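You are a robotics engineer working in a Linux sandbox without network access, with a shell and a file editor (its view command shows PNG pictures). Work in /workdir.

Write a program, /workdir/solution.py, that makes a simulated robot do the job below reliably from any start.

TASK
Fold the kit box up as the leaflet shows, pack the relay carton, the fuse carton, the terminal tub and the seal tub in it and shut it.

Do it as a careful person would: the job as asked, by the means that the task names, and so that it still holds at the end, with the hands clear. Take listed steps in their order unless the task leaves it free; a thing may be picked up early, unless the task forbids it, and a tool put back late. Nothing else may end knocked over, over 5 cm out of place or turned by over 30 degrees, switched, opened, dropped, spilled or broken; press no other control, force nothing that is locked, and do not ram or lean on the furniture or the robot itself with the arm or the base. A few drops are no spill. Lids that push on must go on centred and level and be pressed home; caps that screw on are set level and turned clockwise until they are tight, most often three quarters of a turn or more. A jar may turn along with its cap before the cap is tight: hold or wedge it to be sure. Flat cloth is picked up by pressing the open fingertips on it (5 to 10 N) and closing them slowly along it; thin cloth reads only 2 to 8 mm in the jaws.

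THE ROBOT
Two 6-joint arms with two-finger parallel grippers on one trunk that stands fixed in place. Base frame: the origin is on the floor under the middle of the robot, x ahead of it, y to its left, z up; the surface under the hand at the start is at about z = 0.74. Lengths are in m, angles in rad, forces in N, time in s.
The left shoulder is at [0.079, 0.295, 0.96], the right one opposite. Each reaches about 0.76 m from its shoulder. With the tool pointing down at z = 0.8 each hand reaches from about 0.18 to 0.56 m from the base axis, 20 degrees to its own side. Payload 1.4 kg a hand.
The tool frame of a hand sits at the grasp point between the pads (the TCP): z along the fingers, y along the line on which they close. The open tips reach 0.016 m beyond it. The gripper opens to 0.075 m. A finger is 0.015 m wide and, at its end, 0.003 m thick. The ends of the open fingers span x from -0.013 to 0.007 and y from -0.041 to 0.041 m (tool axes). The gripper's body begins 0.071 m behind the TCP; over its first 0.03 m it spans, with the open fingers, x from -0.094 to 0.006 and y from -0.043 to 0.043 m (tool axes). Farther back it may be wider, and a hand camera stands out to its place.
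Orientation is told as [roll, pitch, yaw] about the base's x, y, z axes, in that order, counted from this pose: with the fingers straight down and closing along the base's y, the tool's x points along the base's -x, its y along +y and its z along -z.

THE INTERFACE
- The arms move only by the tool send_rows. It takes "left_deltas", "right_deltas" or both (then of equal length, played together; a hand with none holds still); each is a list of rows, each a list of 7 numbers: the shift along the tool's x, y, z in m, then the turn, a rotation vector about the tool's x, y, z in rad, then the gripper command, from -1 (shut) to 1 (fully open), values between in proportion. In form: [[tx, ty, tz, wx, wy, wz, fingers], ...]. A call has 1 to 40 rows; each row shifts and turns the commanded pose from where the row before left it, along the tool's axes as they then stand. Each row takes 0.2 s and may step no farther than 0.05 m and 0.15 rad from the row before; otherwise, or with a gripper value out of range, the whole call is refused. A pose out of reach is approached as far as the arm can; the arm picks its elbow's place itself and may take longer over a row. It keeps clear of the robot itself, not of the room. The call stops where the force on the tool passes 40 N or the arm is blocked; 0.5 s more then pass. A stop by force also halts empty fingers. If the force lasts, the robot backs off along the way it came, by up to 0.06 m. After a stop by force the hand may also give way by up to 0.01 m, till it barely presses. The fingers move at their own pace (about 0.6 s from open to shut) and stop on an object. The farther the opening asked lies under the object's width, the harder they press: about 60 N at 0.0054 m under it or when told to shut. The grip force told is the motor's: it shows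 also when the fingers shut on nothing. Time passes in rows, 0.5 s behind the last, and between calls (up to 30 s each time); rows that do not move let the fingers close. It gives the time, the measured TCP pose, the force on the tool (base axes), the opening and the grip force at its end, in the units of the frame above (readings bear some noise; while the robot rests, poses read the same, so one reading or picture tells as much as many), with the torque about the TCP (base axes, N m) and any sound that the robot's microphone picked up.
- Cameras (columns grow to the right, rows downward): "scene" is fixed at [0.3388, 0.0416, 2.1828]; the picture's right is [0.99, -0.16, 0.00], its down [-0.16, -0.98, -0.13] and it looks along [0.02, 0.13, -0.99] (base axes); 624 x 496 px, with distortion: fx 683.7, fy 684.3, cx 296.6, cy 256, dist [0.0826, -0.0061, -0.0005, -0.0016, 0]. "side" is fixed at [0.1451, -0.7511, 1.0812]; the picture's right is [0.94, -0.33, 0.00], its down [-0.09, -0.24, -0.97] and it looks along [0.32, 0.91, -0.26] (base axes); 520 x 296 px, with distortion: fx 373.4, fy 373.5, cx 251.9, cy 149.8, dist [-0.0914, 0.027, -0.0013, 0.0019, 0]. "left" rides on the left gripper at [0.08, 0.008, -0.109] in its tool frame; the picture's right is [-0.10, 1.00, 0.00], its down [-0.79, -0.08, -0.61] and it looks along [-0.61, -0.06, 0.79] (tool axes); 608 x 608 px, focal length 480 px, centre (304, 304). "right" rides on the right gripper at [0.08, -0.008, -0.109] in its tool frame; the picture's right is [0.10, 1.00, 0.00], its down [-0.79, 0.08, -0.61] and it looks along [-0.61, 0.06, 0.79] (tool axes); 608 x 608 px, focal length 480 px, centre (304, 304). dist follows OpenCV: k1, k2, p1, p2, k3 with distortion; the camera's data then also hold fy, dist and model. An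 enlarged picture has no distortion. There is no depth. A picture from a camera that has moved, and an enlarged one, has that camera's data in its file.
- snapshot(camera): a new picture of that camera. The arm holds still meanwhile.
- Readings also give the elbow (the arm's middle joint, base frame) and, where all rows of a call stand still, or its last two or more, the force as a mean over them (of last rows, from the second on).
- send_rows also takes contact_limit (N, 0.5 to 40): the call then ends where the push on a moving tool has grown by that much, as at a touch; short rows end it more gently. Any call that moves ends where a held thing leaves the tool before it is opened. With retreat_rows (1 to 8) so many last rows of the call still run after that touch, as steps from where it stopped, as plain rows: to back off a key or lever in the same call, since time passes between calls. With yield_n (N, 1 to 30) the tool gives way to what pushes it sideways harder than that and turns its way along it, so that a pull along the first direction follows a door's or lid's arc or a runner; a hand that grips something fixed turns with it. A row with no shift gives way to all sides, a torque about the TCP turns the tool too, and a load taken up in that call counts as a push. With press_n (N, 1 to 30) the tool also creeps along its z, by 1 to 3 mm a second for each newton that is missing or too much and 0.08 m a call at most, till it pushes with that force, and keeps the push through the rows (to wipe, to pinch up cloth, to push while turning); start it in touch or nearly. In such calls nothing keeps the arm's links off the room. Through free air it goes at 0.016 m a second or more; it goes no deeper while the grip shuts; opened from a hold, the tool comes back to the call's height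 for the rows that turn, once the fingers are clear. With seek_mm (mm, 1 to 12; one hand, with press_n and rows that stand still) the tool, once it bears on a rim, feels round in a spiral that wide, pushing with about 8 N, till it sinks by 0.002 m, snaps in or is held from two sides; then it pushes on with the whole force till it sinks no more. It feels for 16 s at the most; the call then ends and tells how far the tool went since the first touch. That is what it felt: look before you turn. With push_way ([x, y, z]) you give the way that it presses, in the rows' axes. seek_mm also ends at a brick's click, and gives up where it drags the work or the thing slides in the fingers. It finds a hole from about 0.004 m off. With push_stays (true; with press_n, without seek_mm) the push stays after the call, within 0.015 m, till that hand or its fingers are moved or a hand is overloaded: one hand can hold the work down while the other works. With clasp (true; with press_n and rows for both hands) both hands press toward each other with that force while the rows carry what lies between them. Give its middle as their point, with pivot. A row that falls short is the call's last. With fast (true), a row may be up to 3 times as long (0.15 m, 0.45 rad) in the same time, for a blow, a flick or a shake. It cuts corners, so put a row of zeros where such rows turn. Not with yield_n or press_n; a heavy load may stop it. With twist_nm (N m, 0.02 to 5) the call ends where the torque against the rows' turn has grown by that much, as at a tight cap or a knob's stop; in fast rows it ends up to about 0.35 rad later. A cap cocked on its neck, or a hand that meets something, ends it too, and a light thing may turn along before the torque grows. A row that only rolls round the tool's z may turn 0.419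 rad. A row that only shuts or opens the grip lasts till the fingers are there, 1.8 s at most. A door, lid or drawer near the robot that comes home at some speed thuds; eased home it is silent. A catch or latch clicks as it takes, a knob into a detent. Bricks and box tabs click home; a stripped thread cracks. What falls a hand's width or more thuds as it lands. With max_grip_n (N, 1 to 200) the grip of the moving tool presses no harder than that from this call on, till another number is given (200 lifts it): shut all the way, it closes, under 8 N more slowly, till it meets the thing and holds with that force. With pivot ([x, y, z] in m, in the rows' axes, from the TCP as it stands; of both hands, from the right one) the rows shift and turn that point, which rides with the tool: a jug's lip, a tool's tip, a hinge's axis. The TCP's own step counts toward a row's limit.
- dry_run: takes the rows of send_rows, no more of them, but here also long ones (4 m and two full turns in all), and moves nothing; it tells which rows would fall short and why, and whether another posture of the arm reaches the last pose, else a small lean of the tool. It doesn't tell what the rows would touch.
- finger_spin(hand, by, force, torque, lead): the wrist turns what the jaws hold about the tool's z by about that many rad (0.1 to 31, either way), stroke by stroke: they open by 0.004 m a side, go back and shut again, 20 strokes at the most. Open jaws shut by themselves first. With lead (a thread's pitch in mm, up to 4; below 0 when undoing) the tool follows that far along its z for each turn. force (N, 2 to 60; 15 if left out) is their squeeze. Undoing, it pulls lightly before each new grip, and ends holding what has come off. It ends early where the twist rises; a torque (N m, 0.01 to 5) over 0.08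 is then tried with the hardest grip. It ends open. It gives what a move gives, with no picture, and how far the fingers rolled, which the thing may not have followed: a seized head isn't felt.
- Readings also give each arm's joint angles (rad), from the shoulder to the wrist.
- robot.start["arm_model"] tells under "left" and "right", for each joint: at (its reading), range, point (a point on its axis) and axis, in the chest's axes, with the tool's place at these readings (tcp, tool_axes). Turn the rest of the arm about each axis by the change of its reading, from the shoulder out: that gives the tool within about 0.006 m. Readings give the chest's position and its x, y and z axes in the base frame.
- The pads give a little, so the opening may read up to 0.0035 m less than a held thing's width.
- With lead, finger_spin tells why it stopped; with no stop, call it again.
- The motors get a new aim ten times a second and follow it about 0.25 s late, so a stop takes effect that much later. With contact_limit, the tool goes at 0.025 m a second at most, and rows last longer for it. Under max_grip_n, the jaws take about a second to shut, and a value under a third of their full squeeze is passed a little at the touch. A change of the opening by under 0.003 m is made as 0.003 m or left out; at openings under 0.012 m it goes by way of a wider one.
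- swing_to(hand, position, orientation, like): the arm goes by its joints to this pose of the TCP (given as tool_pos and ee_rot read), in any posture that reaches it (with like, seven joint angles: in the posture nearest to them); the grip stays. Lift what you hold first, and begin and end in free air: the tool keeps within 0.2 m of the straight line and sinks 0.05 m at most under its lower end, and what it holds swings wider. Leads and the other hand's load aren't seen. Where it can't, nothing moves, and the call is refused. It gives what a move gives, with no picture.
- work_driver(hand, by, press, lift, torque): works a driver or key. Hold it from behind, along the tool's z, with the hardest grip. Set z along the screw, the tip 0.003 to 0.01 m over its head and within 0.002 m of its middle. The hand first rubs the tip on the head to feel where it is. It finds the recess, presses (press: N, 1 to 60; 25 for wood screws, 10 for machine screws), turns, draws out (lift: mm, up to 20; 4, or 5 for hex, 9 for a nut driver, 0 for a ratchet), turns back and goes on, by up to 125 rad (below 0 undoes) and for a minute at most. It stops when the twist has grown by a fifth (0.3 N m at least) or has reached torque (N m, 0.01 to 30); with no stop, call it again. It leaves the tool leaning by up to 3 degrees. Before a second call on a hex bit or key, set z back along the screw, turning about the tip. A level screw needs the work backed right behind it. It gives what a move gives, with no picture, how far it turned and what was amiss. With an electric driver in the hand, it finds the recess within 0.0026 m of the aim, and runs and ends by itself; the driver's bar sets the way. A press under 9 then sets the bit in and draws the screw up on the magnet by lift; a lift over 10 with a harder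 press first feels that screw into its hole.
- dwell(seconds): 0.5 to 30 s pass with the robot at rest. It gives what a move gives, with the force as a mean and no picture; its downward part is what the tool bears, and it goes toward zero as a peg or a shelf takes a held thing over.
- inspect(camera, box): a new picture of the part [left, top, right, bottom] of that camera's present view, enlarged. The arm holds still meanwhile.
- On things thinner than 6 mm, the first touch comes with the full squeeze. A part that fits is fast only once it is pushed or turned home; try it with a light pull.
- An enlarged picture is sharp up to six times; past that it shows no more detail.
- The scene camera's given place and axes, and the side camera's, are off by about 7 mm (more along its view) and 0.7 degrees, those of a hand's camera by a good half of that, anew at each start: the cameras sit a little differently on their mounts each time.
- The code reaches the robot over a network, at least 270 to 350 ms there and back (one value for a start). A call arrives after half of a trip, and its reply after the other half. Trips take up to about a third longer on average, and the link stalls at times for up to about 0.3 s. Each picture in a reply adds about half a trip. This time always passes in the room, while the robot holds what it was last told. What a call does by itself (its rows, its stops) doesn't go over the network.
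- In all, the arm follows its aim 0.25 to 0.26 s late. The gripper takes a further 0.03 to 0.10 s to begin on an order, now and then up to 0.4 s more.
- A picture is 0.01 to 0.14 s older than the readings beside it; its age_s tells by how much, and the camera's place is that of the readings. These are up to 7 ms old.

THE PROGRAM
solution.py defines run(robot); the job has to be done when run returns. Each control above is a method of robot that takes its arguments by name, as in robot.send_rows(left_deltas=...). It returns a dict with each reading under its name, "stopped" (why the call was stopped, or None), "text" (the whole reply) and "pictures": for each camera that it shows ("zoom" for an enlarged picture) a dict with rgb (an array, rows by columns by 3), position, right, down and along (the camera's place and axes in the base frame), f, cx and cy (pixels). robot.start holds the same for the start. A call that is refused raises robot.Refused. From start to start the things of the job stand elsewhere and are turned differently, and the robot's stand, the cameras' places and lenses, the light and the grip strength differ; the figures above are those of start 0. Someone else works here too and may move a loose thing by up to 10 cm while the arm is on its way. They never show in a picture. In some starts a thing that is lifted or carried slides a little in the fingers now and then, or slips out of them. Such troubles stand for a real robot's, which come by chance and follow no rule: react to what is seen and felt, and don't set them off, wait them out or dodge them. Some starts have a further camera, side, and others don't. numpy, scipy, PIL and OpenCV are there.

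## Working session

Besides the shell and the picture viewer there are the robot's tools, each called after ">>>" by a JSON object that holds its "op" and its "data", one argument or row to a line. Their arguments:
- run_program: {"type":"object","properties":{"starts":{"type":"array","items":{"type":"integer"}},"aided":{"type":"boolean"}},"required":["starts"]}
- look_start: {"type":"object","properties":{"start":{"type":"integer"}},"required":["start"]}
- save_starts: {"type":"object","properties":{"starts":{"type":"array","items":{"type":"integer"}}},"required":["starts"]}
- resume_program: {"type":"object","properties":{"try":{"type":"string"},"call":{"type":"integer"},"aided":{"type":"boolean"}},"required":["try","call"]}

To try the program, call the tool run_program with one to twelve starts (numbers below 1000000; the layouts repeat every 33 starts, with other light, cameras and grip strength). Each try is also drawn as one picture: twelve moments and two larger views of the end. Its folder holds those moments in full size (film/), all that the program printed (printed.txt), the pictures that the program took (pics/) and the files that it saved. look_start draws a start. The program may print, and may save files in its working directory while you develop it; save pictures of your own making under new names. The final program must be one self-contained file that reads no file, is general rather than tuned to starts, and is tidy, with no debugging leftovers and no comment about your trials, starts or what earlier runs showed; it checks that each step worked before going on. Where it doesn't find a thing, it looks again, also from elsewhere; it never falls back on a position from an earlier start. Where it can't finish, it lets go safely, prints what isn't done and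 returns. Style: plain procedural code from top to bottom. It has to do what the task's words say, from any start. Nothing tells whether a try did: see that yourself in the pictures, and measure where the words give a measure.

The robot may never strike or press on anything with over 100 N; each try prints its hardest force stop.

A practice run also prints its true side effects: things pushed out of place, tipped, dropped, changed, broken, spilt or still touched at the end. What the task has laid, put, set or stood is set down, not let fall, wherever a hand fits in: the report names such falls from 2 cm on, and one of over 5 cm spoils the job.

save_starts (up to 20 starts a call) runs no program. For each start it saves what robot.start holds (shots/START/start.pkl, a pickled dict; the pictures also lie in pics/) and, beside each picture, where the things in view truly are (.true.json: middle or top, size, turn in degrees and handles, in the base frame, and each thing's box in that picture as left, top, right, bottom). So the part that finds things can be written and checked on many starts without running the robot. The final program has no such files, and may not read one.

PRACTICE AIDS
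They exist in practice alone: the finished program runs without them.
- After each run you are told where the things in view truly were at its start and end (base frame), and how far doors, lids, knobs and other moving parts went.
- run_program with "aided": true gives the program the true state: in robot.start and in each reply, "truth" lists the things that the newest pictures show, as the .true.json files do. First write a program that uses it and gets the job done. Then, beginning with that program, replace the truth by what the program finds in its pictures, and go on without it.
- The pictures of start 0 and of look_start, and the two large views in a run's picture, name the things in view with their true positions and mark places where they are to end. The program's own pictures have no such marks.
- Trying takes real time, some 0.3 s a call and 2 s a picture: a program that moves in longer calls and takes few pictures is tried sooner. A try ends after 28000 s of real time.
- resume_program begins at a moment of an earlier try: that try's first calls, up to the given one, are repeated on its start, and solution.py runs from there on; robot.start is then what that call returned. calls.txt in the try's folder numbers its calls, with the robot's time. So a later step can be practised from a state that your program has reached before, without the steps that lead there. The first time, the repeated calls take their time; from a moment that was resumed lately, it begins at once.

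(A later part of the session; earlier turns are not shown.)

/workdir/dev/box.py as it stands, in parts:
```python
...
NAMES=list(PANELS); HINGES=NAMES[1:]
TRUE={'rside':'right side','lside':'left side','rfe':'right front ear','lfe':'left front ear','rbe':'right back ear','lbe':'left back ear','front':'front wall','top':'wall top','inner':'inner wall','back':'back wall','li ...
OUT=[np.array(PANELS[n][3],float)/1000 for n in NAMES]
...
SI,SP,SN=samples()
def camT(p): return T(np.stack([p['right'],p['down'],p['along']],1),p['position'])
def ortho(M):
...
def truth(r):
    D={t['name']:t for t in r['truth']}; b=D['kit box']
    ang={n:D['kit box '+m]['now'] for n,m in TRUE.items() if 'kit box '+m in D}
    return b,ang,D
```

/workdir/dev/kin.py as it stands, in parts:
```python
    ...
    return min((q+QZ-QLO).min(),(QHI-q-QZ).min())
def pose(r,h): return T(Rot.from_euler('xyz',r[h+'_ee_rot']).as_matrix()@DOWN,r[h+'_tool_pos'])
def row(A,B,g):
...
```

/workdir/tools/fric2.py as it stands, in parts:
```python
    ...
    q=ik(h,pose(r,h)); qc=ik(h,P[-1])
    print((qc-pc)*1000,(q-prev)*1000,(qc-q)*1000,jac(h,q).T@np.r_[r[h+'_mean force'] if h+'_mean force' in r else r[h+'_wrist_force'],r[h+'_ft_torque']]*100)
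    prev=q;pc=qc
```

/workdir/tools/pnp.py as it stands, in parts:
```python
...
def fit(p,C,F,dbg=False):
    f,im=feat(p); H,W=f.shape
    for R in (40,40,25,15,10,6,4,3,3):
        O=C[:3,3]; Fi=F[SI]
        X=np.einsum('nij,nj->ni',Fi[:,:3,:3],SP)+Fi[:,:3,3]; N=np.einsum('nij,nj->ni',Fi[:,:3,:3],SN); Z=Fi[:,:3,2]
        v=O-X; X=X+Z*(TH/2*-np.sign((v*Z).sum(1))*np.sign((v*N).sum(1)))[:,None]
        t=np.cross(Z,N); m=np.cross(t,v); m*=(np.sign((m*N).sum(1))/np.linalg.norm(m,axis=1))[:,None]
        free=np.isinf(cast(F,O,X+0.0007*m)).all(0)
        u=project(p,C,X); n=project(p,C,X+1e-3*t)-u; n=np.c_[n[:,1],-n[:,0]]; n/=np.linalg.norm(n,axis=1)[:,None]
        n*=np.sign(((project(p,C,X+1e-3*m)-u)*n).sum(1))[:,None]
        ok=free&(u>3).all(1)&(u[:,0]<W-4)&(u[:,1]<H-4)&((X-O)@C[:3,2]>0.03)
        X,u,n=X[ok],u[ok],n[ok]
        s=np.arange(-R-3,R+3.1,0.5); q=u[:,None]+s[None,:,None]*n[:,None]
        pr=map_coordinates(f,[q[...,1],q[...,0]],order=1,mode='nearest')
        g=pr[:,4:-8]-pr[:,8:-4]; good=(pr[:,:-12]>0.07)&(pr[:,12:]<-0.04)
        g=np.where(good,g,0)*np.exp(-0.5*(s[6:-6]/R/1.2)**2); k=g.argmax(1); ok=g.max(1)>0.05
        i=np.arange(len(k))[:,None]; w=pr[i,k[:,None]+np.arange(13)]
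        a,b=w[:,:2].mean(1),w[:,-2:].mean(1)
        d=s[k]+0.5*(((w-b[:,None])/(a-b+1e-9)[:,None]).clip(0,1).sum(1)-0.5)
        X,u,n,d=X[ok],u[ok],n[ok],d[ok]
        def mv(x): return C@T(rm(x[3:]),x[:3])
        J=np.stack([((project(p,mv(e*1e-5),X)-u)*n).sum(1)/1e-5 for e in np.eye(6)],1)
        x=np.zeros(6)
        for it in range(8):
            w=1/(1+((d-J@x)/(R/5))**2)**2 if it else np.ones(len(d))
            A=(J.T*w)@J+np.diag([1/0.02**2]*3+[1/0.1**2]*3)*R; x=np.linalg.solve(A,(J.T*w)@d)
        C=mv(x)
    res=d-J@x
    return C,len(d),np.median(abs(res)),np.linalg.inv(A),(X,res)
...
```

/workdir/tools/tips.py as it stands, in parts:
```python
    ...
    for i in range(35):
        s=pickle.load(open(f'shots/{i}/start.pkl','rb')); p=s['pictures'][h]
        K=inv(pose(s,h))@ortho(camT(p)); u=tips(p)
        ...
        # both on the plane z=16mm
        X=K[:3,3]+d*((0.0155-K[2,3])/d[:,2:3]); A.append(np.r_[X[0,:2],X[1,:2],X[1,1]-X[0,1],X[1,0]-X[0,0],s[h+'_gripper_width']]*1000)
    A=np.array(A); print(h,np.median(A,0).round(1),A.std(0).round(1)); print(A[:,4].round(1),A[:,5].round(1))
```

```bash
cd /workdir; cat > dev/core.py <<'E'
import types
import cv2
import numpy as np
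from scipy.ndimage import map_coordinates
from scipy.spatial import cKDTree
from scipy.spatial.transform import Rotation

S = types.SimpleNamespace()
HANDS = ('left', 'right')
TABLE = 0.74
MM = 0.001
DEG = np.pi / 180


class Unfinished(Exception):
    """A step could not be done."""


# ---------------------------------------------------------------- poses

def rx(a):
    c, s = np.cos(a), np.sin(a)
    return np.array([[1, 0, 0], [0, c, -s], [0, s, c]])


def ry(a):
    c, s = np.cos(a), np.sin(a)
    return np.array([[c, 0, s], [0, 1, 0], [-s, 0, c]])


def rz(a):
    c, s = np.cos(a), np.sin(a)
    return np.array([[c, -s, 0], [s, c, 0], [0, 0, 1]])


def rotmat(v):
    return cv2.Rodrigues(np.array(v, float))[0]


def rotvec(R):
    return Rotation.from_matrix(R).as_rotvec()


def frame(R=np.eye(3), p=(0, 0, 0)):
    M = np.eye(4)
    M[:3, :3], M[:3, 3] = R, p
    return M


def inv(M):
    return frame(M[:3, :3].T, -M[:3, :3].T @ M[:3, 3])


def apply(M, p):
    return np.asarray(p, float) @ M[:3, :3].T + M[:3, 3]


def shifted(M, d):
    return frame(M[:3, :3], M[:3, 3] + d)


def between(A, B, s):
    turn = rotvec(A[:3, :3].T @ B[:3, :3])
    return frame(A[:3, :3] @ rotmat(s * turn), A[:3, 3] + s * (B[:3, 3] - A[:3, 3]))


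def apart(A, B):
    return np.linalg.norm(A[:3, 3] - B[:3, 3]), np.linalg.norm(rotvec(A[:3, :3].T @ B[:3, :3]))


def unit(v):
    return v / np.maximum(np.linalg.norm(v, axis=-1, keepdims=True), 1e-12)


def wrap(a):
    return (a + np.pi) % (2 * np.pi) - np.pi


# ---------------------------------------------------------------- the arms
# Joint angles count from "upper arm upright, forearm level, tool down", alike for both arms.

DOWN = np.diag([-1.0, 1, -1])
SHOULDER = {'left': np.array([0.06, 0.3, 0.96]), 'right': np.array([0.06, -0.3, 0.96])}
Q_LOW = np.array([-2.0, -1.535, -1.535, -3.106, -1.535, -2.059])
Q_HIGH = np.array([2.0, 2.059, 1.483, -0.035, 1.535, 2.059]) + [0, 0, 0, 0, 0, 0]
UPPER, FORE = 0.264, np.hypot(0.245, 0.06)
WRIST_TO_TCP = np.array([-0.044, 0, -0.1663])
FRICTION_LAG = np.array([0.004, 0.013, 0.008, 0.005, 0.008, 0.006])
PLAY = 0.003
TIP = frame(p=(0.001, 0, 0.016))


def links(hand, q):
    """Tool pose, and a point and the axis of each joint."""
    R1 = rz(q[0])
    p2 = SHOULDER[hand] + R1 @ [0.02, 0, 0]
    p3 = p2 + R1 @ ry(q[1]) @ [0, 0, UPPER]
    p4 = p3 + R1 @ ry(q[1] + q[2]) @ [0.245, 0, 0.06]
    R4 = R1 @ ry(q[1] + q[2] + q[3])
    wrist = p4 + R4 @ [0, 0, -0.074]
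    R6 = R4 @ rx(-q[4]) @ rz(-q[5])
    points = np.array([SHOULDER[hand], p2, p3, p4, wrist, wrist])
    axes = np.array([R1[:, 2], R1[:, 1], R1[:, 1], R1[:, 1], -R4[:, 0], -R6[:, 2]])
    return frame(R6 @ DOWN, wrist + R6 @ WRIST_TO_TCP), points, axes


def fk(hand, q):
    return links(hand, q)[0]


def ik(hand, M):
    R6 = M[:3, :3] @ DOWN
    w = M[:3, 3] - R6 @ WRIST_TO_TCP - SHOULDER[hand]
    q1 = np.arctan2(w[1], w[0])
    L = rz(-q1) @ R6
    pitch, side, roll = np.arctan2(L[0, 2], L[2, 2]), np.arcsin(np.clip(L[1, 2], -1, 1)), -np.arctan2(L[1, 0], L[1, 1])
    x, z = np.hypot(w[0], w[1]) - 0.02 + 0.074 * np.sin(pitch), w[2] + 0.074 * np.cos(pitch)
    d = np.hypot(x, z)
    q2 = np.arctan2(x, z) - np.arccos(np.clip((UPPER ** 2 + d * d - FORE ** 2) / (2 * UPPER * d), -1, 1))
    elbow = np.arccos(np.clip((UPPER ** 2 + FORE ** 2 - d * d) / (2 * UPPER * FORE), -1, 1))
    q3 = np.pi - elbow - np.arctan2(0.245, 0.06)
    return np.array([q1, q2, q3, pitch - q2 - q3, side, roll])


def weight_torques(hand, q):
    M, points, axes = links(hand, q)
    centres = np.array([(points[1] + points[2]) / 2, (points[2] + points[3]) / 2, points[3], points[4],
                        apply(M, [-0.044, 0, -0.1])])
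    loads = 9.8 * np.array([1.5, 1.0, 0.45, 0.35, 0.8])
    moments = [loads[max(j - 1, 0):] @ (centres[max(j - 1, 0):] - points[j]) for j in range(6)]
    return np.array([m[0] * a[1] - m[1] * a[0] for m, a in zip(moments, axes)])


# ---------------------------------------------------------------- the blank (mm; +y points to the lid)

def mirrored(outline):
    return [(-x, y) for x, y in outline[::-1]]


def both_halves(outline):
    return outline + mirrored(outline)


CARD = 0.003
SIDE = [(86.5, -63.2), (129.3, -63.2), (129.3, 63.2), (86.5, 63.2)]
FRONT_EAR = [(89.3, -63.2), (89.3, -118), (117.3, -118), (127.2, -98.4), (127.2, -63.2)]
BACK_EAR = [(89.3, 63.2), (127.2, 63.2), (127.2, 93.8), (117.3, 113.4), (89.3, 113.4)]
WING = [(82.2, 116), (88.5, 117.3), (95.5, 121.8), (103, 129.7), (110, 141), (116.6, 154.2), (116.6, 212.5), (82.2, 226)]
SLOT = [(29.2, -61.3), (29.2, -56.8), (65.6, -56.8), (65.6, -61.3)]
PANELS = {  # parent, a point of the crease, its axis, outline
    'base': ('base', (0, 0), (0, 0), both_halves([(86.5, -66.5), (86.5, 66.5)])),
    'rside': ('base', (86.5, 0), (0, -1), SIDE),
    'lside': ('base', (-86.5, 0), (0, 1), mirrored(SIDE)),
    'rfe': ('rside', (0, -63.2), (-1, 0), FRONT_EAR),
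    'lfe': ('lside', (0, -63.2), (-1, 0), mirrored(FRONT_EAR)),
    'rbe': ('rside', (0, 63.2), (1, 0), BACK_EAR),
    'lbe': ('lside', (0, 63.2), (1, 0), mirrored(BACK_EAR)),
    'front': ('base', (0, -66.5), (-1, 0), both_halves([(87.6, -109.5), (87.6, -71), (86.3, -66.5)])),
    'top': ('front', (0, -109.5), (-1, 0), both_halves([(83.4, -116.4), (83.4, -109.5)])),
    'inner': ('top', (0, -116.4), (-1, 0), both_halves([(29.9, -156.2), (31.8, -159.2), (62.8, -159.2),
                                                        (64.9, -156.2), (80.5, -156.2), (83.4, -116.4)])),
    'back': ('base', (0, 66.5), (1, 0), both_halves([(86.2, 66.5), (86.2, 109.8)])),
    'lid': ('back', (0, 109.8), (1, 0), both_halves([(82.2, 109.8), (82.2, 232.7)])),
    'rwing': ('lid', (82.2, 0), (0, -1), WING),
    'lwing': ('lid', (-82.2, 0), (0, 1), mirrored(WING)),
    'flap': ('lid', (0, 232.7), (1, 0), both_halves([(77, 232.7), (65.5, 267.3)])),
}
NAMES = list(PANELS)
PARENT = [NAMES.index(p[0]) for p in PANELS.values()]
CREASE_AT = np.array([(*p[1], 0) for p in PANELS.values()]) * MM
CREASE_AXIS = np.array([(*p[2], 0) for p in PANELS.values()], float)
OUTLINES = [np.array(p[3]) * MM for p in PANELS.values()]
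SLOTS = [np.array(SLOT) * MM, np.array(mirrored(SLOT)) * MM]
CARRIED_BY = np.zeros((len(NAMES), len(NAMES)))
for _i in range(1, len(NAMES)):
    CARRIED_BY[_i] = CARRIED_BY[PARENT[_i]]
    CARRIED_BY[_i, _i] = 1


def panel_frames(B, angles):
    """For each panel, the map from the flat blank to the room."""
    F = [B]
    for i in range(1, len(NAMES)):
        R = rotmat(CREASE_AXIS[i] * angles[i - 1])
        F.append(F[PARENT[i]] @ frame(R, CREASE_AT[i] - R @ CREASE_AT[i]))
    return np.array(F)


def rim_points(step):
    panel, point, normal = [], [], []
    for i, outline in list(enumerate(OUTLINES)) + [(0, slot) for slot in SLOTS]:
        for a, b in zip(outline, np.roll(outline, -1, 0)):
            n = max(1, int(np.linalg.norm(b - a) / step))
            along = unit(b - a)
            for s in (np.arange(n) + 0.5) / n:
                panel.append(i)
                point.append([*(a + s * (b - a)), 0])
                normal.append([along[1], -along[0], 0])
    return np.array(panel), np.array(point), np.array(normal)


RIM_PANEL, RIM_POINT, RIM_NORMAL = rim_points(0.002)


def within(outline, xy):
    a, b = outline[None], np.roll(outline, -1, 0)[None]
    x, y = xy[:, :1], xy[:, 1:2]
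    crossing = a[..., 0] + (b[..., 0] - a[..., 0]) * (y - a[..., 1]) / (b[..., 1] - a[..., 1] + 1e-15)
    return (((a[..., 1] > y) != (b[..., 1] > y)) & (x < crossing)).sum(1) % 2 == 1


def first_hit(F, eye, X):
    """Share of the way from the eye to each point at which card is met (inf: none)."""
    best = np.full(len(X), np.inf)
    for i, outline in enumerate(OUTLINES):
        o, d = apply(inv(F[i]), eye), (X - eye) @ F[i, :3, :3]
        low, high = outline.min(0), outline.max(0)
        for z in (-CARD / 2, 0, CARD / 2):
            s = (z - o[2]) / (d[:, 2] + 1e-12)
            xy = o[:2] + s[:, None] * d[:, :2]
            k = np.nonzero((s > 0) & (s < best) & (xy > low).all(1) & (xy < high).all(1))[0]
            k = k[within(outline, xy[k])]
            if i == 0:
                k = k[~(within(SLOTS[0], xy[k]) | within(SLOTS[1], xy[k]))]
            best[k] = s[k]
    return best


# ---------------------------------------------------------------- what is estimated
# One Gaussian holds the box's pose, its fold angles, the scene camera's error and the arms' errors.

BOX, FOLDS, SCENE = slice(0, 6), slice(6, 20), slice(20, 26)
ARM = {'left': slice(26, 59), 'right': slice(59, 92)}
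MOUNT, OFFSET, SAG, SLACK, LENS, WANDER = (slice(0, 6), slice(6, 12), slice(12, 15), slice(15, 21), slice(21, 27),
                                           slice(27, 33))
WANDER_SIGMA = 0.002


def start_estimate():
    mean, sigma = np.zeros(33), np.zeros(33)
    sigma[MOUNT] = [0.02, 0.02, 0.01, 0.01, 0.01, 0.005]
    sigma[OFFSET] = [0.02, 0.02, 0.02, 0.07, 0.04, 0.06]
    mean[SAG], sigma[SAG] = [0, 0.004, 0.008], [0.002, 0.003, 0.006]
    mean[SLACK], sigma[SLACK] = [0.003, 0.001, 0.001, 0.001, 0.002, 0.0015], 0.0012
    sigma[LENS] = [0.003] * 3 + [0.006] * 3
    sigma[WANDER] = WANDER_SIGMA
    S.x = np.r_[0.4, 0, TABLE + CARD / 2, np.zeros(23), mean, mean]
    S.P = np.diag(np.r_[1, 1, 1e-4, 1e-3, 1e-3, 1, [0.003] * 14, [0.006] * 3 + [0.01] * 3, sigma, sigma] ** 2)


def box_pose(x=None):
    x = S.x if x is None else x
    return frame(rotmat([x[3], x[4], 0]) @ rz(x[5]), x[:3])


def fold(name):
    return S.x[5 + NAMES.index(name)] / DEG


def expect(name, degrees, doubt):
    """Forget what is known of a fold, and expect it about here."""
    i = 5 + NAMES.index(name)
    S.P[i, :] = S.P[:, i] = 0
    S.x[i], S.P[i, i] = degrees * DEG, (doubt * DEG) ** 2


def box_may_have_moved(shift, turn):
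    for i, doubt in ((0, shift), (1, shift), (5, turn)):
        S.P[i, i] += doubt ** 2


def joint_errors(e, hand, q, slack):
    sag = np.r_[0, e[SAG], 0, 0] * weight_torques(hand, q)
    return e[OFFSET] + e[WANDER] + sag - e[SLACK] * slack


def mount(e):
    return frame(rotmat(e[MOUNT][3:]), e[MOUNT][:3])


def tool(hand, x=None):
    """Where the tool truly is."""
    e, q = (S.x if x is None else x)[ARM[hand]], S.q[hand]
    return mount(e) @ fk(hand, q + joint_errors(e, hand, q, S.slack[hand]))


def tip(hand):
    """The tool's frame, moved to the middle between the fingertips."""
    return tool(hand) @ TIP


def joints_for(hand, M, slack=np.zeros(6)):
    """The joint readings that truly put the fingertips at M."""
    e = S.x[ARM[hand]]
    true = ik(hand, inv(mount(e)) @ M @ inv(TIP))
    return true - joint_errors(e, hand, true - e[OFFSET], slack)


def camera_pose(camera, picture, x):
    u, _, v = np.linalg.svd(np.stack([picture['right'], picture['down'], picture['along']], 1))
    told = frame(u @ v, picture['position'])
    if camera == 'scene':
        return told @ frame(rotmat(x[SCENE][3:]), x[SCENE][:3])
    lens = x[ARM[camera]][LENS]
    return tool(camera, x) @ CAMERA_ON_TOOL[camera] @ frame(rotmat(lens[3:]), lens[:3])


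def camera_on_tool(side):
    along = unit(np.array([-0.6092, -0.0596 * side, 0.7908]))
    right = unit(np.cross([0, 0, 1], along)) * -1
    return frame(np.stack([right, np.cross(along, right), along], 1), [0.0801, 0.0078 * side, -0.1092])


CAMERA_ON_TOOL = {'left': camera_on_tool(1), 'right': camera_on_tool(-1)}


def camera_jacobian(camera, picture, x):
    C, J = camera_pose(camera, picture, x), np.zeros((6, len(x)))
    block = SCENE if camera == 'scene' else ARM[camera]
    for i in range(block.start, block.stop):
        moved = x.copy()
        moved[i] += 1e-5
        D = camera_pose(camera, picture, moved)
        W = D[:3, :3] @ C[:3, :3].T
        J[:, i] = np.r_[D[:3, 3] - C[:3, 3], W[2, 1], W[0, 2], W[1, 0]] / 1e-5
    return J


def project(picture, C, X):
    c = (X - C[:3, 3]) @ C[:3, :3]
    z = np.maximum(c[..., 2], 1e-3)
    x, y = c[..., 0] / z, c[..., 1] / z
    if 'dist' in picture:
        k1, k2, p1, p2, k3 = picture['dist']
        r = np.minimum(x * x + y * y, 1.5)
        g = 1 + r * (k1 + r * (k2 + r * k3))
        x, y = x * g + 2 * p1 * x * y + p2 * (r + 2 * x * x), y * g + p1 * (r + 2 * y * y) + 2 * p2 * x * y
    return np.stack([picture['cx'] + picture['f'] * x, picture['cy'] + picture.get('fy', picture['f']) * y], -1) - 0.5


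def fuse(H, residual):
    """Kalman update with residuals that are scaled to unit noise."""
    gain = S.P @ H.T @ np.linalg.inv(H @ S.P @ H.T + np.eye(len(H)))
    S.x = S.x + gain @ residual
    S.P = S.P - gain @ H @ S.P
    S.P = (S.P + S.P.T) / 2


# ---------------------------------------------------------------- pictures

def hues(camera, picture):
    """Smoothed picture, its log red/green and blue/green with the colour cast taken out, and its brightness."""
    image = cv2.GaussianBlur(picture['rgb'].astype(np.float32), (0, 0), 0.8)
    red, blue = (np.log((image[..., k] + 4) / (image[..., 1] + 4)) for k in (0, 2))
    bench = (red < -0.13) & (red > -0.42) & (abs(blue + 0.17) < 0.2) & (image[..., 1] > 55)
    if bench.mean() > 0.08:
        S.cast[camera] = np.median(red[bench]) + 0.25, np.median(blue[bench]) + 0.18, np.median(image[..., 1][bench])
    cast = S.cast.get(camera, (0, 0, 100))
    return image, red - cast[0], blue - cast[1], image[..., 1] / cast[2]


def gripper_parts(width):
    """The gripper as convex lumps of points in the tool's frame."""
    def lump(xs, ys, zs):
        return np.array([(x, y, z) for x in xs for y in ys for z in zs], float)
    parts = [lump((-101, 7), (-44, 44), (-66, -92)), lump((-76, -12), (-32, 32), (-92, -200)),
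             lump((-15, 100), (-22, 22), (-112, -140))]
    cuts = [(16, -5, 2.2), (-12, -30, 7), (-30, -46, 13), (-44, -62, 19), (-57, -96, 27), (-68, -98, 33)]
    for side in (-1, 1):
        inner = side * width / MM / 2
        for pair in zip(cuts, cuts[1:]):
            parts.append(np.vstack([lump((x, 7), (inner, inner + side * thick), (z,)) for z, x, thick in pair]))
    return [part * MM for part in parts]


def hands_mask(camera, picture, C):
    mask = np.zeros(picture['rgb'].shape[:2], np.uint8)
    for hand in HANDS:
        parts = gripper_parts(S.now[hand + '_gripper_width'])
        for part in parts[:1] + parts[3:] if hand == camera else parts:
            X = apply(tool(hand), part)
            depth = (X - C[:3, 3]) @ C[:3, 2]
            if depth.min() > 0.01:
                hull = cv2.convexHull(project(picture, C, X).round().astype(np.int32))
                cv2.fillConvexPoly(mask, hull, 1)
                cv2.polylines(mask, [hull], True, 1, int(2 + 0.004 * picture['f'] / depth.mean()))
    return mask > 0


def sample(image, points):
    return map_coordinates(image, [points[..., 1], points[..., 0]], order=1, mode='nearest')


def card_mask(red, blue, light):
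    return (red > 0.06) & (red < 0.5) & (blue < -0.15) & (blue > -0.75) & (light > 0.25)


def card_edges(camera, picture, C):
    """Points, to a fraction of a pixel, where card meets bench, and the normals that point off the card."""
    image, red, blue, light = hues(camera, picture)
    card = card_mask(red, blue, light)
    warm = (cv2.GaussianBlur(red, (0, 0), 0.7) > 0).astype(np.uint8)
    ys, xs = np.nonzero(warm - cv2.erode(warm, np.array([[0, 1, 0], [1, 1, 1], [0, 1, 0]], np.uint8)))
    smooth = cv2.GaussianBlur(np.clip(red, -0.25, 0.25), (0, 0), 1.3)
    n = -unit(np.stack([cv2.Sobel(smooth, -1, 1, 0)[ys, xs], cv2.Sobel(smooth, -1, 0, 1)[ys, xs]], 1))
    u = np.stack([xs, ys], 1) + 0.5 * n
    keep = ((sample(card.astype(np.float32), u - 3 * n) > 0.5) & (sample(red, u + 3 * n) < -0.08)
            & ~hands_mask(camera, picture, C)[ys, xs] & (u > 4).all(1) & (u < np.array(red.shape[::-1]) - 5).all(1))
    u, n = u[keep][::2], n[keep][::2]
    steps = np.arange(-3, 3.1, 0.5)
    profile = sample(image[..., 0] - image[..., 1] * np.exp(S.cast.get(camera, (0,))[0] - 0.25),
                     u[:, None] + steps[None, :, None] * n[:, None])
    share = ((profile - profile[:, -1:]) / np.maximum(profile[:, :1] - profile[:, -1:], 1)).clip(0, 1)
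    return u + (0.5 * share.sum(1) - 3.25)[:, None] * n, n


def outline_in_view(picture, C, F):
    """The box's silhouette: points in the room, their panels, their pixels and their normals in the picture."""
    eye, R = C[:3, 3], F[RIM_PANEL, :3, :3]
    X = np.einsum('nij,nj->ni', R, RIM_POINT) + F[RIM_PANEL, :3, 3]
    N, Z = np.einsum('nij,nj->ni', R, RIM_NORMAL), R[:, :, 2]
    view = eye - X
    X = X - Z * (CARD / 2 * np.sign((view * Z).sum(1) * (view * N).sum(1)))[:, None]
    along = np.cross(Z, N)
    out = unit(np.cross(along, view))
    out *= np.sign((out * N).sum(1))[:, None]
    u = project(picture, C, X)
    size = np.array(picture['rgb'].shape[1::-1])
    k = np.nonzero((u > -80).all(1) & (u < size + 80).all(1) & (-view @ C[:3, 2] > 0.03))[0]
    k = k[np.isinf(first_hit(F, eye, X[k] + 0.0005 * out[k]))]
    n = unit(project(picture, C, X[k] + MM * along[k]) - u[k])[:, ::-1] * [1, -1]
    n *= np.sign(((project(picture, C, X[k] + MM * out[k]) - u[k]) * n).sum(1))[:, None]
    return X[k], RIM_PANEL[k], u[k], n


def edge_rows(picture, C, F, X, panel, n, J_camera):
    """How far each edge point moves along its normal with each estimated figure."""
    g = np.stack([((project(picture, C, X + 1e-5 * e) - project(picture, C, X)) * n).sum(1) / 1e-5 for e in np.eye(3)], 1)
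    H = -np.c_[g, np.cross(X - C[:3, 3], g)] @ J_camera
    H[:, BOX] = np.c_[g, np.cross(X - F[0, :3, 3], g)]
    for i in range(1, len(NAMES)):
        arm = X - apply(F[i], CREASE_AT[i])
        H[:, 5 + i] = CARRIED_BY[panel, i] * (np.cross(arm, g) @ (F[i, :3, :3] @ CREASE_AXIS[i]))
    return H


def match_view(camera, picture, edges, x, reaches):
    """Pull the estimate onto the edges of one picture. Gives it, its covariance and the share of edges explained."""
    points, normals = edges
    prior = np.linalg.inv(S.P + 1e-14 * np.eye(len(x)))
    J_camera = camera_jacobian(camera, picture, x)
    info, good = prior, np.zeros(len(points))
    for reach in reaches:
        C, F = camera_pose(camera, picture, x), panel_frames(box_pose(x), x[FOLDS])
        X, panel, u, n = outline_in_view(picture, C, F)
        if len(X) < 5 or len(points) < 5:
            return x, S.P, 0.0
        pixel = picture['f'] * MM / ((X - C[:3, 3]) @ C[:3, 2])
        bend = 2 * max(reach, 3) * np.median(pixel)
        far, k = cKDTree(np.c_[u, bend * n]).query(np.c_[points, bend * normals])
        miss = ((points - u[k]) * n[k]).sum(1)
        scale = np.maximum(reach * pixel[k], 1.0)
        near = far < 2.5 * scale + 1.5 * pixel[k] + 0.2 * bend
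        H = edge_rows(picture, C, F, X, panel, n, J_camera)[k]
        noise = (0.4 ** 2 + (0.25 * pixel[k]) ** 2 + (0.15 * scale) ** 2) * (4 + 4 * pixel[k])
        step = np.zeros(len(x))
        for _ in range(3):
            good = near / (1 + ((miss - H @ step) / scale) ** 2) ** 2
            info = prior + (H.T * (good / noise)) @ H
            step = np.linalg.solve(info, (H.T * (good / noise)) @ miss + prior @ (S.x - x))
        x = x + step
    P = np.linalg.inv(info)
    return x, (P + P.T) / 2, good.mean()


def absorb(camera, picture, reach=6.0, tries=1, least=0.45):
    """Update the estimate from a picture; reach is how far (mm) its edges may lie from where they are expected."""
    edges = card_edges(camera, picture, camera_pose(camera, picture, S.x))
    reaches = list(np.geomspace(reach, 1.0, max(3, int(3.5 * np.log(reach))))) + [0.8, 0.8]
    best = None
    for k in range(tries):
        guess = S.x if k == 0 else S.rng.multivariate_normal(S.x, S.P, check_valid='ignore')
        result = match_view(camera, picture, edges, guess, reaches)
        best = result if best is None or result[2] > best[2] else best
        if best[2] > 0.75:
            break
    S.last_fit = best[2], len(edges[0])
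    if best[2] < least:
        return False
    S.x, S.P = best[:2]
    return True


def take(camera):
    reply = S.robot.snapshot(camera=camera)
    note(reply)
    return reply['pictures'][camera]


def take_close(centre, radius):
    """An enlarged picture from the scene camera of the place about a point."""
    whole = S.scene
    C = camera_pose('scene', whole, S.x)
    u = project(whole, C, np.asarray(centre, float))
    half = radius * whole['f'] / np.linalg.norm(centre - C[:3, 3])
    size = np.array(whole['rgb'].shape[1::-1])
    half = np.minimum(half * size / size.min(), size / 2)
    u = np.clip(u, half, size - half)
    reply = S.robot.inspect(camera='scene', box=[int(v) for v in np.r_[u - half, u + half]])
    note(reply)
    return reply['pictures']['zoom']


def look(camera, reach=6.0, tries=1):
    picture = take_close(apply(box_pose(), [0, 0.05, 0]), 0.23) if camera == 'scene' else take(camera)
    return absorb(camera, picture, reach, tries)


def plan_view(camera, picture, z, centre, radius, step):
    """Pixels of a level square at height z; rows run along y and columns along x."""
    ticks = np.arange(-radius, radius, step)
    X = np.stack([*np.meshgrid(centre[0] + ticks, centre[1] + ticks), np.full((len(ticks),) * 2, z)], -1)
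    return project(picture, camera_pose(camera, picture, S.x), X).astype(np.float32), X


def search_blank(picture):
    """Find the flat blank anywhere on the bench. Gives how well it fits, from 0 to 1."""
    step, half = 0.003, 95
    _, red, blue, light = hues('scene', picture)
    vote = card_mask(red, blue, light) * 1.0 - ((red < -0.12) & (light > 0.4))
    u, X = plan_view('scene', picture, TABLE, (0.42, 0), 0.66, step)
    votes = cv2.remap(vote.astype(np.float32), u, None, cv2.INTER_LINEAR)
    best = (-np.inf,)
    for yaw in np.arange(-180, 180, 3) * DEG:
        shape = np.zeros((2 * half + 1,) * 2, np.float32)
        for outline in OUTLINES:
            cv2.fillPoly(shape, [(outline @ rz(yaw)[:2, :2].T / step + half).round().astype(np.int32)], 1)
        shape = 2 * shape - cv2.dilate(shape, np.ones((11, 11)))
        _, score, _, at = cv2.minMaxLoc(cv2.matchTemplate(votes, shape / abs(shape).sum(), cv2.TM_CCORR))
        best = max(best, (score, yaw, *X[at[1] + half, at[0] + half, :2]))
    for i, value, doubt in ((0, best[2], 0.02), (1, best[3], 0.02), (5, best[1], 0.1)):
        S.P[i, :] = S.P[:, i] = 0
        S.x[i], S.P[i, i] = value, doubt ** 2
    return best[0]


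def absorb_fingertips(hand, picture):
    """Tie the hand camera to the open fingertips that it sees."""
    image = cv2.GaussianBlur(picture['rgb'].astype(np.float32).max(2), (0, 0), 0.8)
    rows, residual = [], []
    for side in (-1, 1):
        corner = np.array([0.0063, side * (S.now[hand + '_gripper_width'] / 2 + 0.0011), 0.0154])

        def pixel(lens):
            return project(picture, CAMERA_ON_TOOL[hand] @ frame(rotmat(lens[3:]), lens[:3]), corner)
        lens = S.x[ARM[hand]][LENS]
        left, top = (pixel(np.zeros(6)) - [60, 55]).astype(int)
        window = image[top:top + 130, left:left + 120]
        level = (np.percentile(window, 8) + np.percentile(window, 70)) / 2
        dark = cv2.morphologyEx((window < level).astype(np.uint8), cv2.MORPH_OPEN, np.ones((3, 3)))
        _, labels, stats, _ = cv2.connectedComponentsWithStats(dark)
        ys, xs = np.nonzero(labels == 1 + stats[1:, cv2.CC_STAT_AREA].argmax())
        if not 5 < ys.min() < 110 or not 15 < (ys == ys.min() + 20).sum() < 40:
            return False
        seen = np.array([left + xs[ys < ys.min() + 4].mean(), top + ys.min()])
        H = np.zeros((2, len(S.x)))
        H[:, ARM[hand]][:, LENS] = np.stack([(pixel(lens + 1e-5 * e) - pixel(lens)) / 1e-5 for e in np.eye(6)], 1)
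        rows.append(H / 0.6)
        residual.append((seen - pixel(lens)) / 0.6)
    fuse(np.vstack(rows), np.concatenate(residual))
    return True


# ---------------------------------------------------------------- moving

def told_pose(reply, hand):
    return frame(Rotation.from_euler('xyz', reply[hand + '_ee_rot']).as_matrix() @ DOWN, reply[hand + '_tool_pos'])


def note(reply):
    """Take over the readings of a reply."""
    if 'left_tool_pos' not in reply:
        return
    S.now = reply
    for hand in HANDS:
        q = ik(hand, told_pose(reply, hand))
        moved = q - S.q[hand]
        S.q[hand] = q
        S.slack[hand] = np.clip(S.slack[hand] + moved / PLAY, -1, 1)
        keep = np.exp(-abs(moved).sum() / 0.5)
        i = np.arange(len(S.x))[ARM[hand]][WANDER]
        S.x[i] *= keep
        S.P[i, :] *= keep
        S.P[:, i] *= keep
        S.P[i, i] += (1 - keep ** 2) * WANDER_SIGMA ** 2


def begin(robot):
    S.robot, S.now, S.scene = robot, robot.start, robot.start['pictures']['scene']
    S.rng, S.cast = np.random.default_rng(0), {}
    S.aim = {hand: told_pose(robot.start, hand) for hand in HANDS}
    S.q = {hand: ik(hand, S.aim[hand]) for hand in HANDS}
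    S.slack = {hand: np.zeros(6) for hand in HANDS}
    S.grip = {hand: 1.0 for hand in HANDS}
    S.goal = {}
    start_estimate()


def play(aims, rest=0, **options):
    """Send each hand through its list of commanded tool poses. Gives why it was stopped, if it was."""
    tracks = {}
    count = max(len(poses) for poses in aims.values())
    poses = {hand: [S.aim[hand]] + aims[hand] + aims[hand][-1:] * (count - len(aims[hand])) for hand in aims}
    for k in range(count):
        gaps = [apart(poses[hand][k], poses[hand][k + 1]) for hand in aims]
        n = int(max(max(d / 0.048, a / 0.14) for d, a in gaps)) + 1
        for hand in aims:
            tracks.setdefault(hand, []).extend(between(poses[hand][k], poses[hand][k + 1], (i + 1) / n) for i in range(n))
    tracks = {hand: track + track[-1:] * rest for hand, track in tracks.items()}
    for first in range(0, len(next(iter(tracks.values()))), 40):
        rows = {}
        for hand, track in tracks.items():
            rows[hand + '_deltas'] = []
            for M in track[first:first + 40]:
                D = inv(S.aim[hand]) @ M
                rows[hand + '_deltas'].append([float(v) for v in (*D[:3, 3], *rotvec(D[:3, :3]), S.grip[hand])])
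                S.aim[hand] = M
        reply = S.robot.send_rows(**rows, **options)
        note(reply)
        for hand, track in tracks.items():
            lag = ik(hand, S.aim[hand]) - S.q[hand]
            way = np.array([ik(hand, M) for M in track[first:first + 40]])
            S.slack[hand] = np.where(np.ptp(way, axis=0) > 0.03, np.clip(lag / FRICTION_LAG * 2, -1, 1), S.slack[hand])
            if reply['stopped']:
                S.aim[hand] = told_pose(reply, hand)
        if reply['stopped']:
            return reply['stopped']
    return None


def follow(paths, speed=0.15, turn=0.6, rest=1, **options):
    """Lead the fingertips along straight lines through the given poses, making up for the joints' friction."""
    count = max(len(path) for path in paths.values())
    corners = {hand: [S.goal.get(hand, tip(hand))] + path + path[-1:] * (count - len(path)) for hand, path in paths.items()}
    dense = {hand: [] for hand in paths}
    for k in range(count):
        gaps = [apart(c[k], c[k + 1]) for c in corners.values()]
        n = int(max(max(d / speed, a / turn) for d, a in gaps) / 0.2) + 1
        for hand, c in corners.items():
            dense[hand] += [between(c[k], c[k + 1], (i + 1) / n) for i in range(n)]
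    aims = {}
    for hand, path in dense.items():
        before, lead, aims[hand] = joints_for(hand, corners[hand][0]), S.slack[hand].copy(), []
        for M in path:
            q = joints_for(hand, M)
            lead = np.clip(lead + (q - before) / 0.002, -1, 1)
            aims[hand].append(fk(hand, q + lead * (FRICTION_LAG + S.x[ARM[hand]][SLACK])))
            before = q
        S.goal[hand] = path[-1]
    stopped = play(aims, rest, **options)
    if stopped:
        for hand in paths:
            del S.goal[hand]
    return stopped


def settle(goals, tolerance=0.0008, rounds=5):
    """Nudge the joints until the fingertips rest at their goals. Gives the largest distance left."""
    for k in range(rounds + 1):
        misses = {hand: apart(tip(hand), M)[0] for hand, M in goals.items()}
        aims = {}
        for hand, M in goals.items():
            S.goal[hand] = M
            if misses[hand] > tolerance:
                need = joints_for(hand, M, S.slack[hand]) - S.q[hand]
                lag = ik(hand, S.aim[hand]) - S.q[hand]
                way = np.sign(need)
                unstick = np.clip(0.8 * FRICTION_LAG - way * lag, 0, 1.6 * FRICTION_LAG) + (1 - way * S.slack[hand]) * S.x[ARM[hand]][SLACK]
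                aims[hand] = [fk(hand, S.q[hand] + lag + need + way * unstick * (abs(need) > 0.0015))]
        if not aims or k == rounds:
            return max(misses.values())
        play(aims, 1)


def set_grip(hand, opening, **options):
    S.grip[hand] = float(np.clip(opening / 0.0375 - 1, -1, 1))
    return play({hand: [S.aim[hand]]}, **options)
E
cat > dev/dbg.py <<'E'
"""development wrapper: logging, overlays, checkpoints"""
import pickle,os,time,json
import core
from core import *
np.set_printoptions(precision=1,suppress=True,linewidth=190)
TRUE={'rside':'right side','lside':'left side','rfe':'right front ear','lfe':'left front ear','rbe':'right back ear','lbe':'left back ear','front':'front wall','top':'wall top','inner':'inner wall','back':'back wall','lid':'lid','rwing':'right lid wing','lwing':'left lid wing','flap':'lid flap'}
D=types.SimpleNamespace(n=0,truth={},seen={},f=None,t0=time.time())
def log(*a):
    if D.f is None: D.f=open('log.txt','a')
    print('[%d]'%D.n,*a,file=D.f); D.f.flush()
class Wrap:
    def __init__(s,r): s.r=r; s.start=r.start; s.Refused=r.Refused; s.see(r.start)
    def see(s,r):
        D.seen={t['name']:t for t in r.get('truth',[])} or D.seen; D.truth.update(D.seen)
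    def __getattr__(s,k):
        def f(**kw):
            D.n+=1
            r=getattr(s.r,k)(**kw); s.see(r)
            if r.get('stopped'): log('STOPPED',r['stopped'])
            ex=[l for l in r['text'].split('\n') if not l.startswith(('clock','left_','right_','chest','left joints','right joints'))]
            if ex and k not in('inspect','snapshot','dry_run'): log('TEXT',ex)
            return r
        return f
def tang(): return {n:D.seen['kit box '+m]['now'] for n,m in TRUE.items() if 'kit box '+m in D.seen}
def tbox():
    b=D.truth.get('kit box'); return (b['centre'],b['yaw'],b['tilt']) if b else None
def inbox(h): return inv(box_pose())@tip(h)
def show(tag='',hands=HANDS):
    log(tag,*['%s %s F%s'%(h[0],inbox(h)[:3,3]*1000,np.array(S.now[h+'_wrist_force'])) for h in hands],' '.join('%s=%.0f'%kv for kv in tang().items() if abs(kv[1])>=1),tbox())
def overlay(camera,p,x=None,k=1,edges=True):
    x=S.x if x is None else x
    im=p['rgb'][:,:,::-1].copy(); C=camera_pose(camera,p,x); F=panel_frames(box_pose(x),x[FOLDS])
    if k!=1: im=cv2.resize(im,None,fx=k,fy=k,interpolation=cv2.INTER_CUBIC)
    for i,o in enumerate(OUTLINES):
        P=apply(F[i],np.c_[o,np.zeros(len(o))])
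        if ((P-C[:3,3])@C[:3,2]).min()>0.01: cv2.polylines(im,[np.round(((project(p,C,P)+0.5)*k-0.5)*16).astype(np.int32)],True,(0,255,255),1,cv2.LINE_AA,4)
    if edges:
        for u in card_edges(camera,p,C)[0]: im[int((u[1]+.5)*k),int((u[0]+.5)*k)]=(255,0,255)
    for h in HANDS:
        for s in(-1,1):
            u=project(p,C,apply(tip(h),[0.0055,s*(S.now[h+'_gripper_width']/2+.001),0])); cv2.circle(im,tuple(int(v) for v in np.clip((u+.5)*k,-999,9999)),2,(0,0,255),-1)
    return im
def state(): return {k:v for k,v in vars(S).items() if k!='robot'}
_absorb=core.absorb
def absorb_(camera,p,*a,**kw):
    os.makedirs('ov',exist_ok=True)
    st=state(); st['now']={k:v for k,v in S.now.items() if k!='pictures'}; st.pop('scene')
    pickle.dump((camera,p,a,kw,st,dict(D.seen)),open('ov/%03d.pkl'%D.n,'wb'))
    t0={h:inbox(h)[:3,3] for h in HANDS}; t=time.process_time()
    ok=_absorb(camera,p,*a,**kw); ta=tang()
    log('look',camera,ok,'fit %.2f n %d'%S.last_fit,'%.1fs'%(time.process_time()-t),'jump',*[(inbox(h)[:3,3]-t0[h])*1000 for h in HANDS if h==camera],'box',S.x[:2]*1000,'%.1f'%(S.x[5]/DEG),tbox(),' '.join('%s=%.0f~%.0f/%s'%(n,fold(n),S.P[5+NAMES.index(n),5+NAMES.index(n)]**.5/DEG,'%.0f'%ta[n] if n in ta else '?') for n in NAMES[1:] if abs(fold(n))>1.5 or abs(ta.get(n,0))>1.5))
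    cv2.imwrite('ov/%03d.jpg'%D.n,overlay(camera,p)); return ok
core.absorb=absorb=absorb_
def save(name):
    pickle.dump((D.n,state(),D.truth),open('ck_%s.pkl'%name,'wb')); log('CHECKPOINT',name,'call',D.n,'clock',S.now['clock'],'real %.0f'%(time.time()-D.t0))
def load(robot,path):
    D.n,st,D.truth=pickle.load(open(path,'rb')); vars(S).update(st); S.robot=Wrap(robot)
def use_truth(doubt=1.0):
    for n,a in tang().items(): expect(n,a,doubt)
E
cat > solution.py <<'E'
import sys; sys.path.insert(0,'/workdir/dev')
from dbg import *
def run(robot):
    begin(Wrap(robot))
    park={h:frame(DOWN,[0.28,s*0.42,0.95]) for h,s in zip(HANDS,(1,-1))}
    follow({h:[park[h]] for h in HANDS},0.22)
    p=take('scene'); log('search',search_blank(p)); absorb('scene',p,8); look('scene',3)
    B=box_pose()
    for h,s in zip(HANDS,(1,-1)):
        for k,(d,yaw,pitch,roll) in enumerate([((0.0,0,0.2),-0.5,0.35,0),((0.02,0,0.12),-1.3,0.2,0.3),((0,0,0.1),0.3,0,-0.3),((-0.03,0.09,0.06),-0.2,0,-0.6),((-0.05,0.0,0.05),-0.5,-0.4,0)]):
            M=frame(rz(s*yaw)@ry(pitch)@rx(s*roll)@DOWN,B[:3,3]+np.array(d)*[1,s,1])
            follow({h:[M]},0.2); e0=(tip(h)[:3,3]-M[:3,3])*1000
            es=[]
            for i in range(4):
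                settle({h:M},0.0005,1); es.append((tip(h)[:3,3]-M[:3,3])*1000)
            log(h,e0,*es)
            p=take(h)
            if k==0: log('tips',absorb_fingertips(h,p),S.x[ARM[h]][LENS]*1000)
            absorb(h,p,30 if k==0 else 12,6)
        follow({h:[shifted(M,[0,0,0.1]),park[h]]},0.22)
        log(S.x[ARM[h]]*1000)
    save('cal')
E
cat > tools/mont.py <<'E'
import sys,cv2,glob,numpy as np
# mont.py out cols size files...
out,cols,sz=sys.argv[1],int(sys.argv[2]),int(sys.argv[3]); fs=sys.argv[4:]
ims=[]
for f in fs:
    im=cv2.imread(f); k=sz/max(im.shape[:2]); im=cv2.resize(im,None,fx=k,fy=k,interpolation=cv2.INTER_AREA if k<1 else cv2.INTER_CUBIC)
    cv2.putText(im,f.split('/')[-1][:-4],(4,14),0,0.5,(255,255,255),1); ims.append(im)
H=max(i.shape[0] for i in ims);W=max(i.shape[1] for i in ims)
ims=[cv2.copyMakeBorder(i,0,H-i.shape[0],0,W-i.shape[1],0) for i in ims]
while len(ims)%cols: ims.append(ims[0]*0)
cv2.imwrite(out,np.vstack([np.hstack(ims[k:k+cols]) for k in range(0,len(ims),cols)]))
E
cd dev; python3 -c "
from core import *
print(CAMERA_ON_TOOL['left'].round(3)); q=np.array([.3,.5,.1,-.8,.4,.7]); print(ik('left',fk('left',q)), weight_torques('left',q))"
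```

```text
[[-0.097 -0.787 -0.609  0.08 ]
 [ 0.995 -0.077 -0.06   0.008]
 [-0.    -0.612  0.791 -0.109]
 [ 0.     0.     0.     1.   ]]
[ 0.3  0.5  0.1 -0.8  0.4  0.7] [ 0.00000000e+00  9.27468511e+00  5.11944643e+00  2.60801204e-01
 -1.98381685e-01  1.24900090e-16]
```

>>> {"op": "run_program", "data": {
  "starts": [1],
  "aided": true
}}

```text
start 1: the program ran to its end; ended at 106 s after 65 calls; force stops 0; side effects: none; picture: runs/008_start1/film.png
truly, at the start (base frame, m): kit box middle [0.365, -0.138, 0.741], turned -94.0 degrees; relay carton middle [0.379, 0.165, 0.755], turned 36.0 degrees; kit box inside top [0.367, -0.138, 0.743], turned -94.0 degrees; fuse carton middle [0.418, 0.097, 0.75], turned 164.0 degrees; terminal tub middle [0.453, -0.335, 0.753], turned -108.0 degrees; seal tub middle [0.36, -0.313, 0.751], turned 23.0 degrees; kit box right side middle [0.358, -0.246, 0.741], turned to 0.0 degrees (shut 90.0, open 0.0); kit box right front ear middle [0.268, -0.24, 0.741], turned to -0.0 degrees (shut 90.0, open 0.0); kit box right back ear middle [0.446, -0.251, 0.741], turned to 0.0 degrees (shut 90.0, open 0.0); kit box front wall middle [0.277, -0.132, 0.741], turned to -0.0 degrees (shut 90.0, open 0.0); kit box right lid wing middle [0.533, -0.247, 0.741], turned to 0.0 degrees (shut 90.0, open 0.0); kit box back wall middle [0.453, -0.144, 0.741], turned to -0.0 degrees (shut 90.0, open 0.0); kit box wall top middle [0.252, -0.131, 0.741], turned to -0.0 degrees (shut 90.0, open 0.0); kit box inner wall middle [0.228, -0.129, 0.741], turned to 0.0 degrees (shut 90.0, open 0.0); kit box lid middle [0.536, -0.149, 0.741], turned to -0.0 degrees (shut 90.0, open 0.0); kit box left side middle [0.372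, -0.03, 0.741], turned to 0.0 degrees (shut 90.0, open 0.0)
truly, at the end (base frame, m): kit box middle [0.365, -0.138, 0.741], turned -94.0 degrees; relay carton middle [0.379, 0.165, 0.755], turned 36.0 degrees; kit box inside top [0.367, -0.138, 0.743], turned -94.0 degrees; fuse carton middle [0.418, 0.097, 0.75], turned 164.0 degrees; terminal tub middle [0.453, -0.335, 0.753], turned -108.0 degrees; seal tub middle [0.36, -0.313, 0.751], turned 23.0 degrees; kit box right front ear middle [0.268, -0.24, 0.741], turned to -0.0 degrees (shut 90.0, open 0.0); kit box right side middle [0.358, -0.246, 0.741], turned to 0.0 degrees (shut 90.0, open 0.0); kit box front wall middle [0.277, -0.132, 0.741], turned to -0.0 degrees (shut 90.0, open 0.0); kit box wall top middle [0.252, -0.131, 0.741], turned to -0.0 degrees (shut 90.0, open 0.0); kit box inner wall middle [0.228, -0.129, 0.741], turned to 0.0 degrees (shut 90.0, open 0.0); kit box right back ear middle [0.446, -0.251, 0.741], turned to 0.0 degrees (shut 90.0, open 0.0); kit box back wall middle [0.453, -0.144, 0.741], turned to -0.0 degrees (shut 90.0, open 0.0); kit box left front ear middle [0.282, -0.025, 0.741], turned to -0.0 degrees (shut 90.0, open 0.0); kit box left side middle [0.372, -0.03, 0.741], turned to 0.0 degrees (shut 90.0, open 0.0); kit box right lid wing middle [0.533, -0.247, 0.741], turned to 0.0 degrees (shut 90.0, open 0.0)
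truly, parts that move: kit box right side turns from 90 (shut) to 0 (open) degrees: 0 at the start, 0 to 0 on the way, 0 at the end; kit box right front ear turns from 90 (shut) to 0 (open) degrees: -0 at the start, -0 to -0 on the way, -0 at the end; kit box right back ear turns from 90 (shut) to 0 (open) degrees: 0 at the start, 0 to 0 on the way, 0 at the end; kit box front wall turns from 90 (shut) to 0 (open) degrees: -0 at the start, -0 to -0 on the way, -0 at the end; kit box right lid wing turns from 90 (shut) to 0 (open) degrees: 0 at the start, 0 to 0 on the way, 0 at the end; kit box back wall turns from 90 (shut) to 0 (open) degrees: -0 at the start, -0 to -0 on the way, -0 at the end; kit box wall top turns from 90 (shut) to 0 (open) degrees: -0 at the start, -0 to -0 on the way, -0 at the end; kit box inner wall turns from 90 (shut) to 0 (open) degrees: 0 at the start, 0 to 0 on the way, 0 at the end
```

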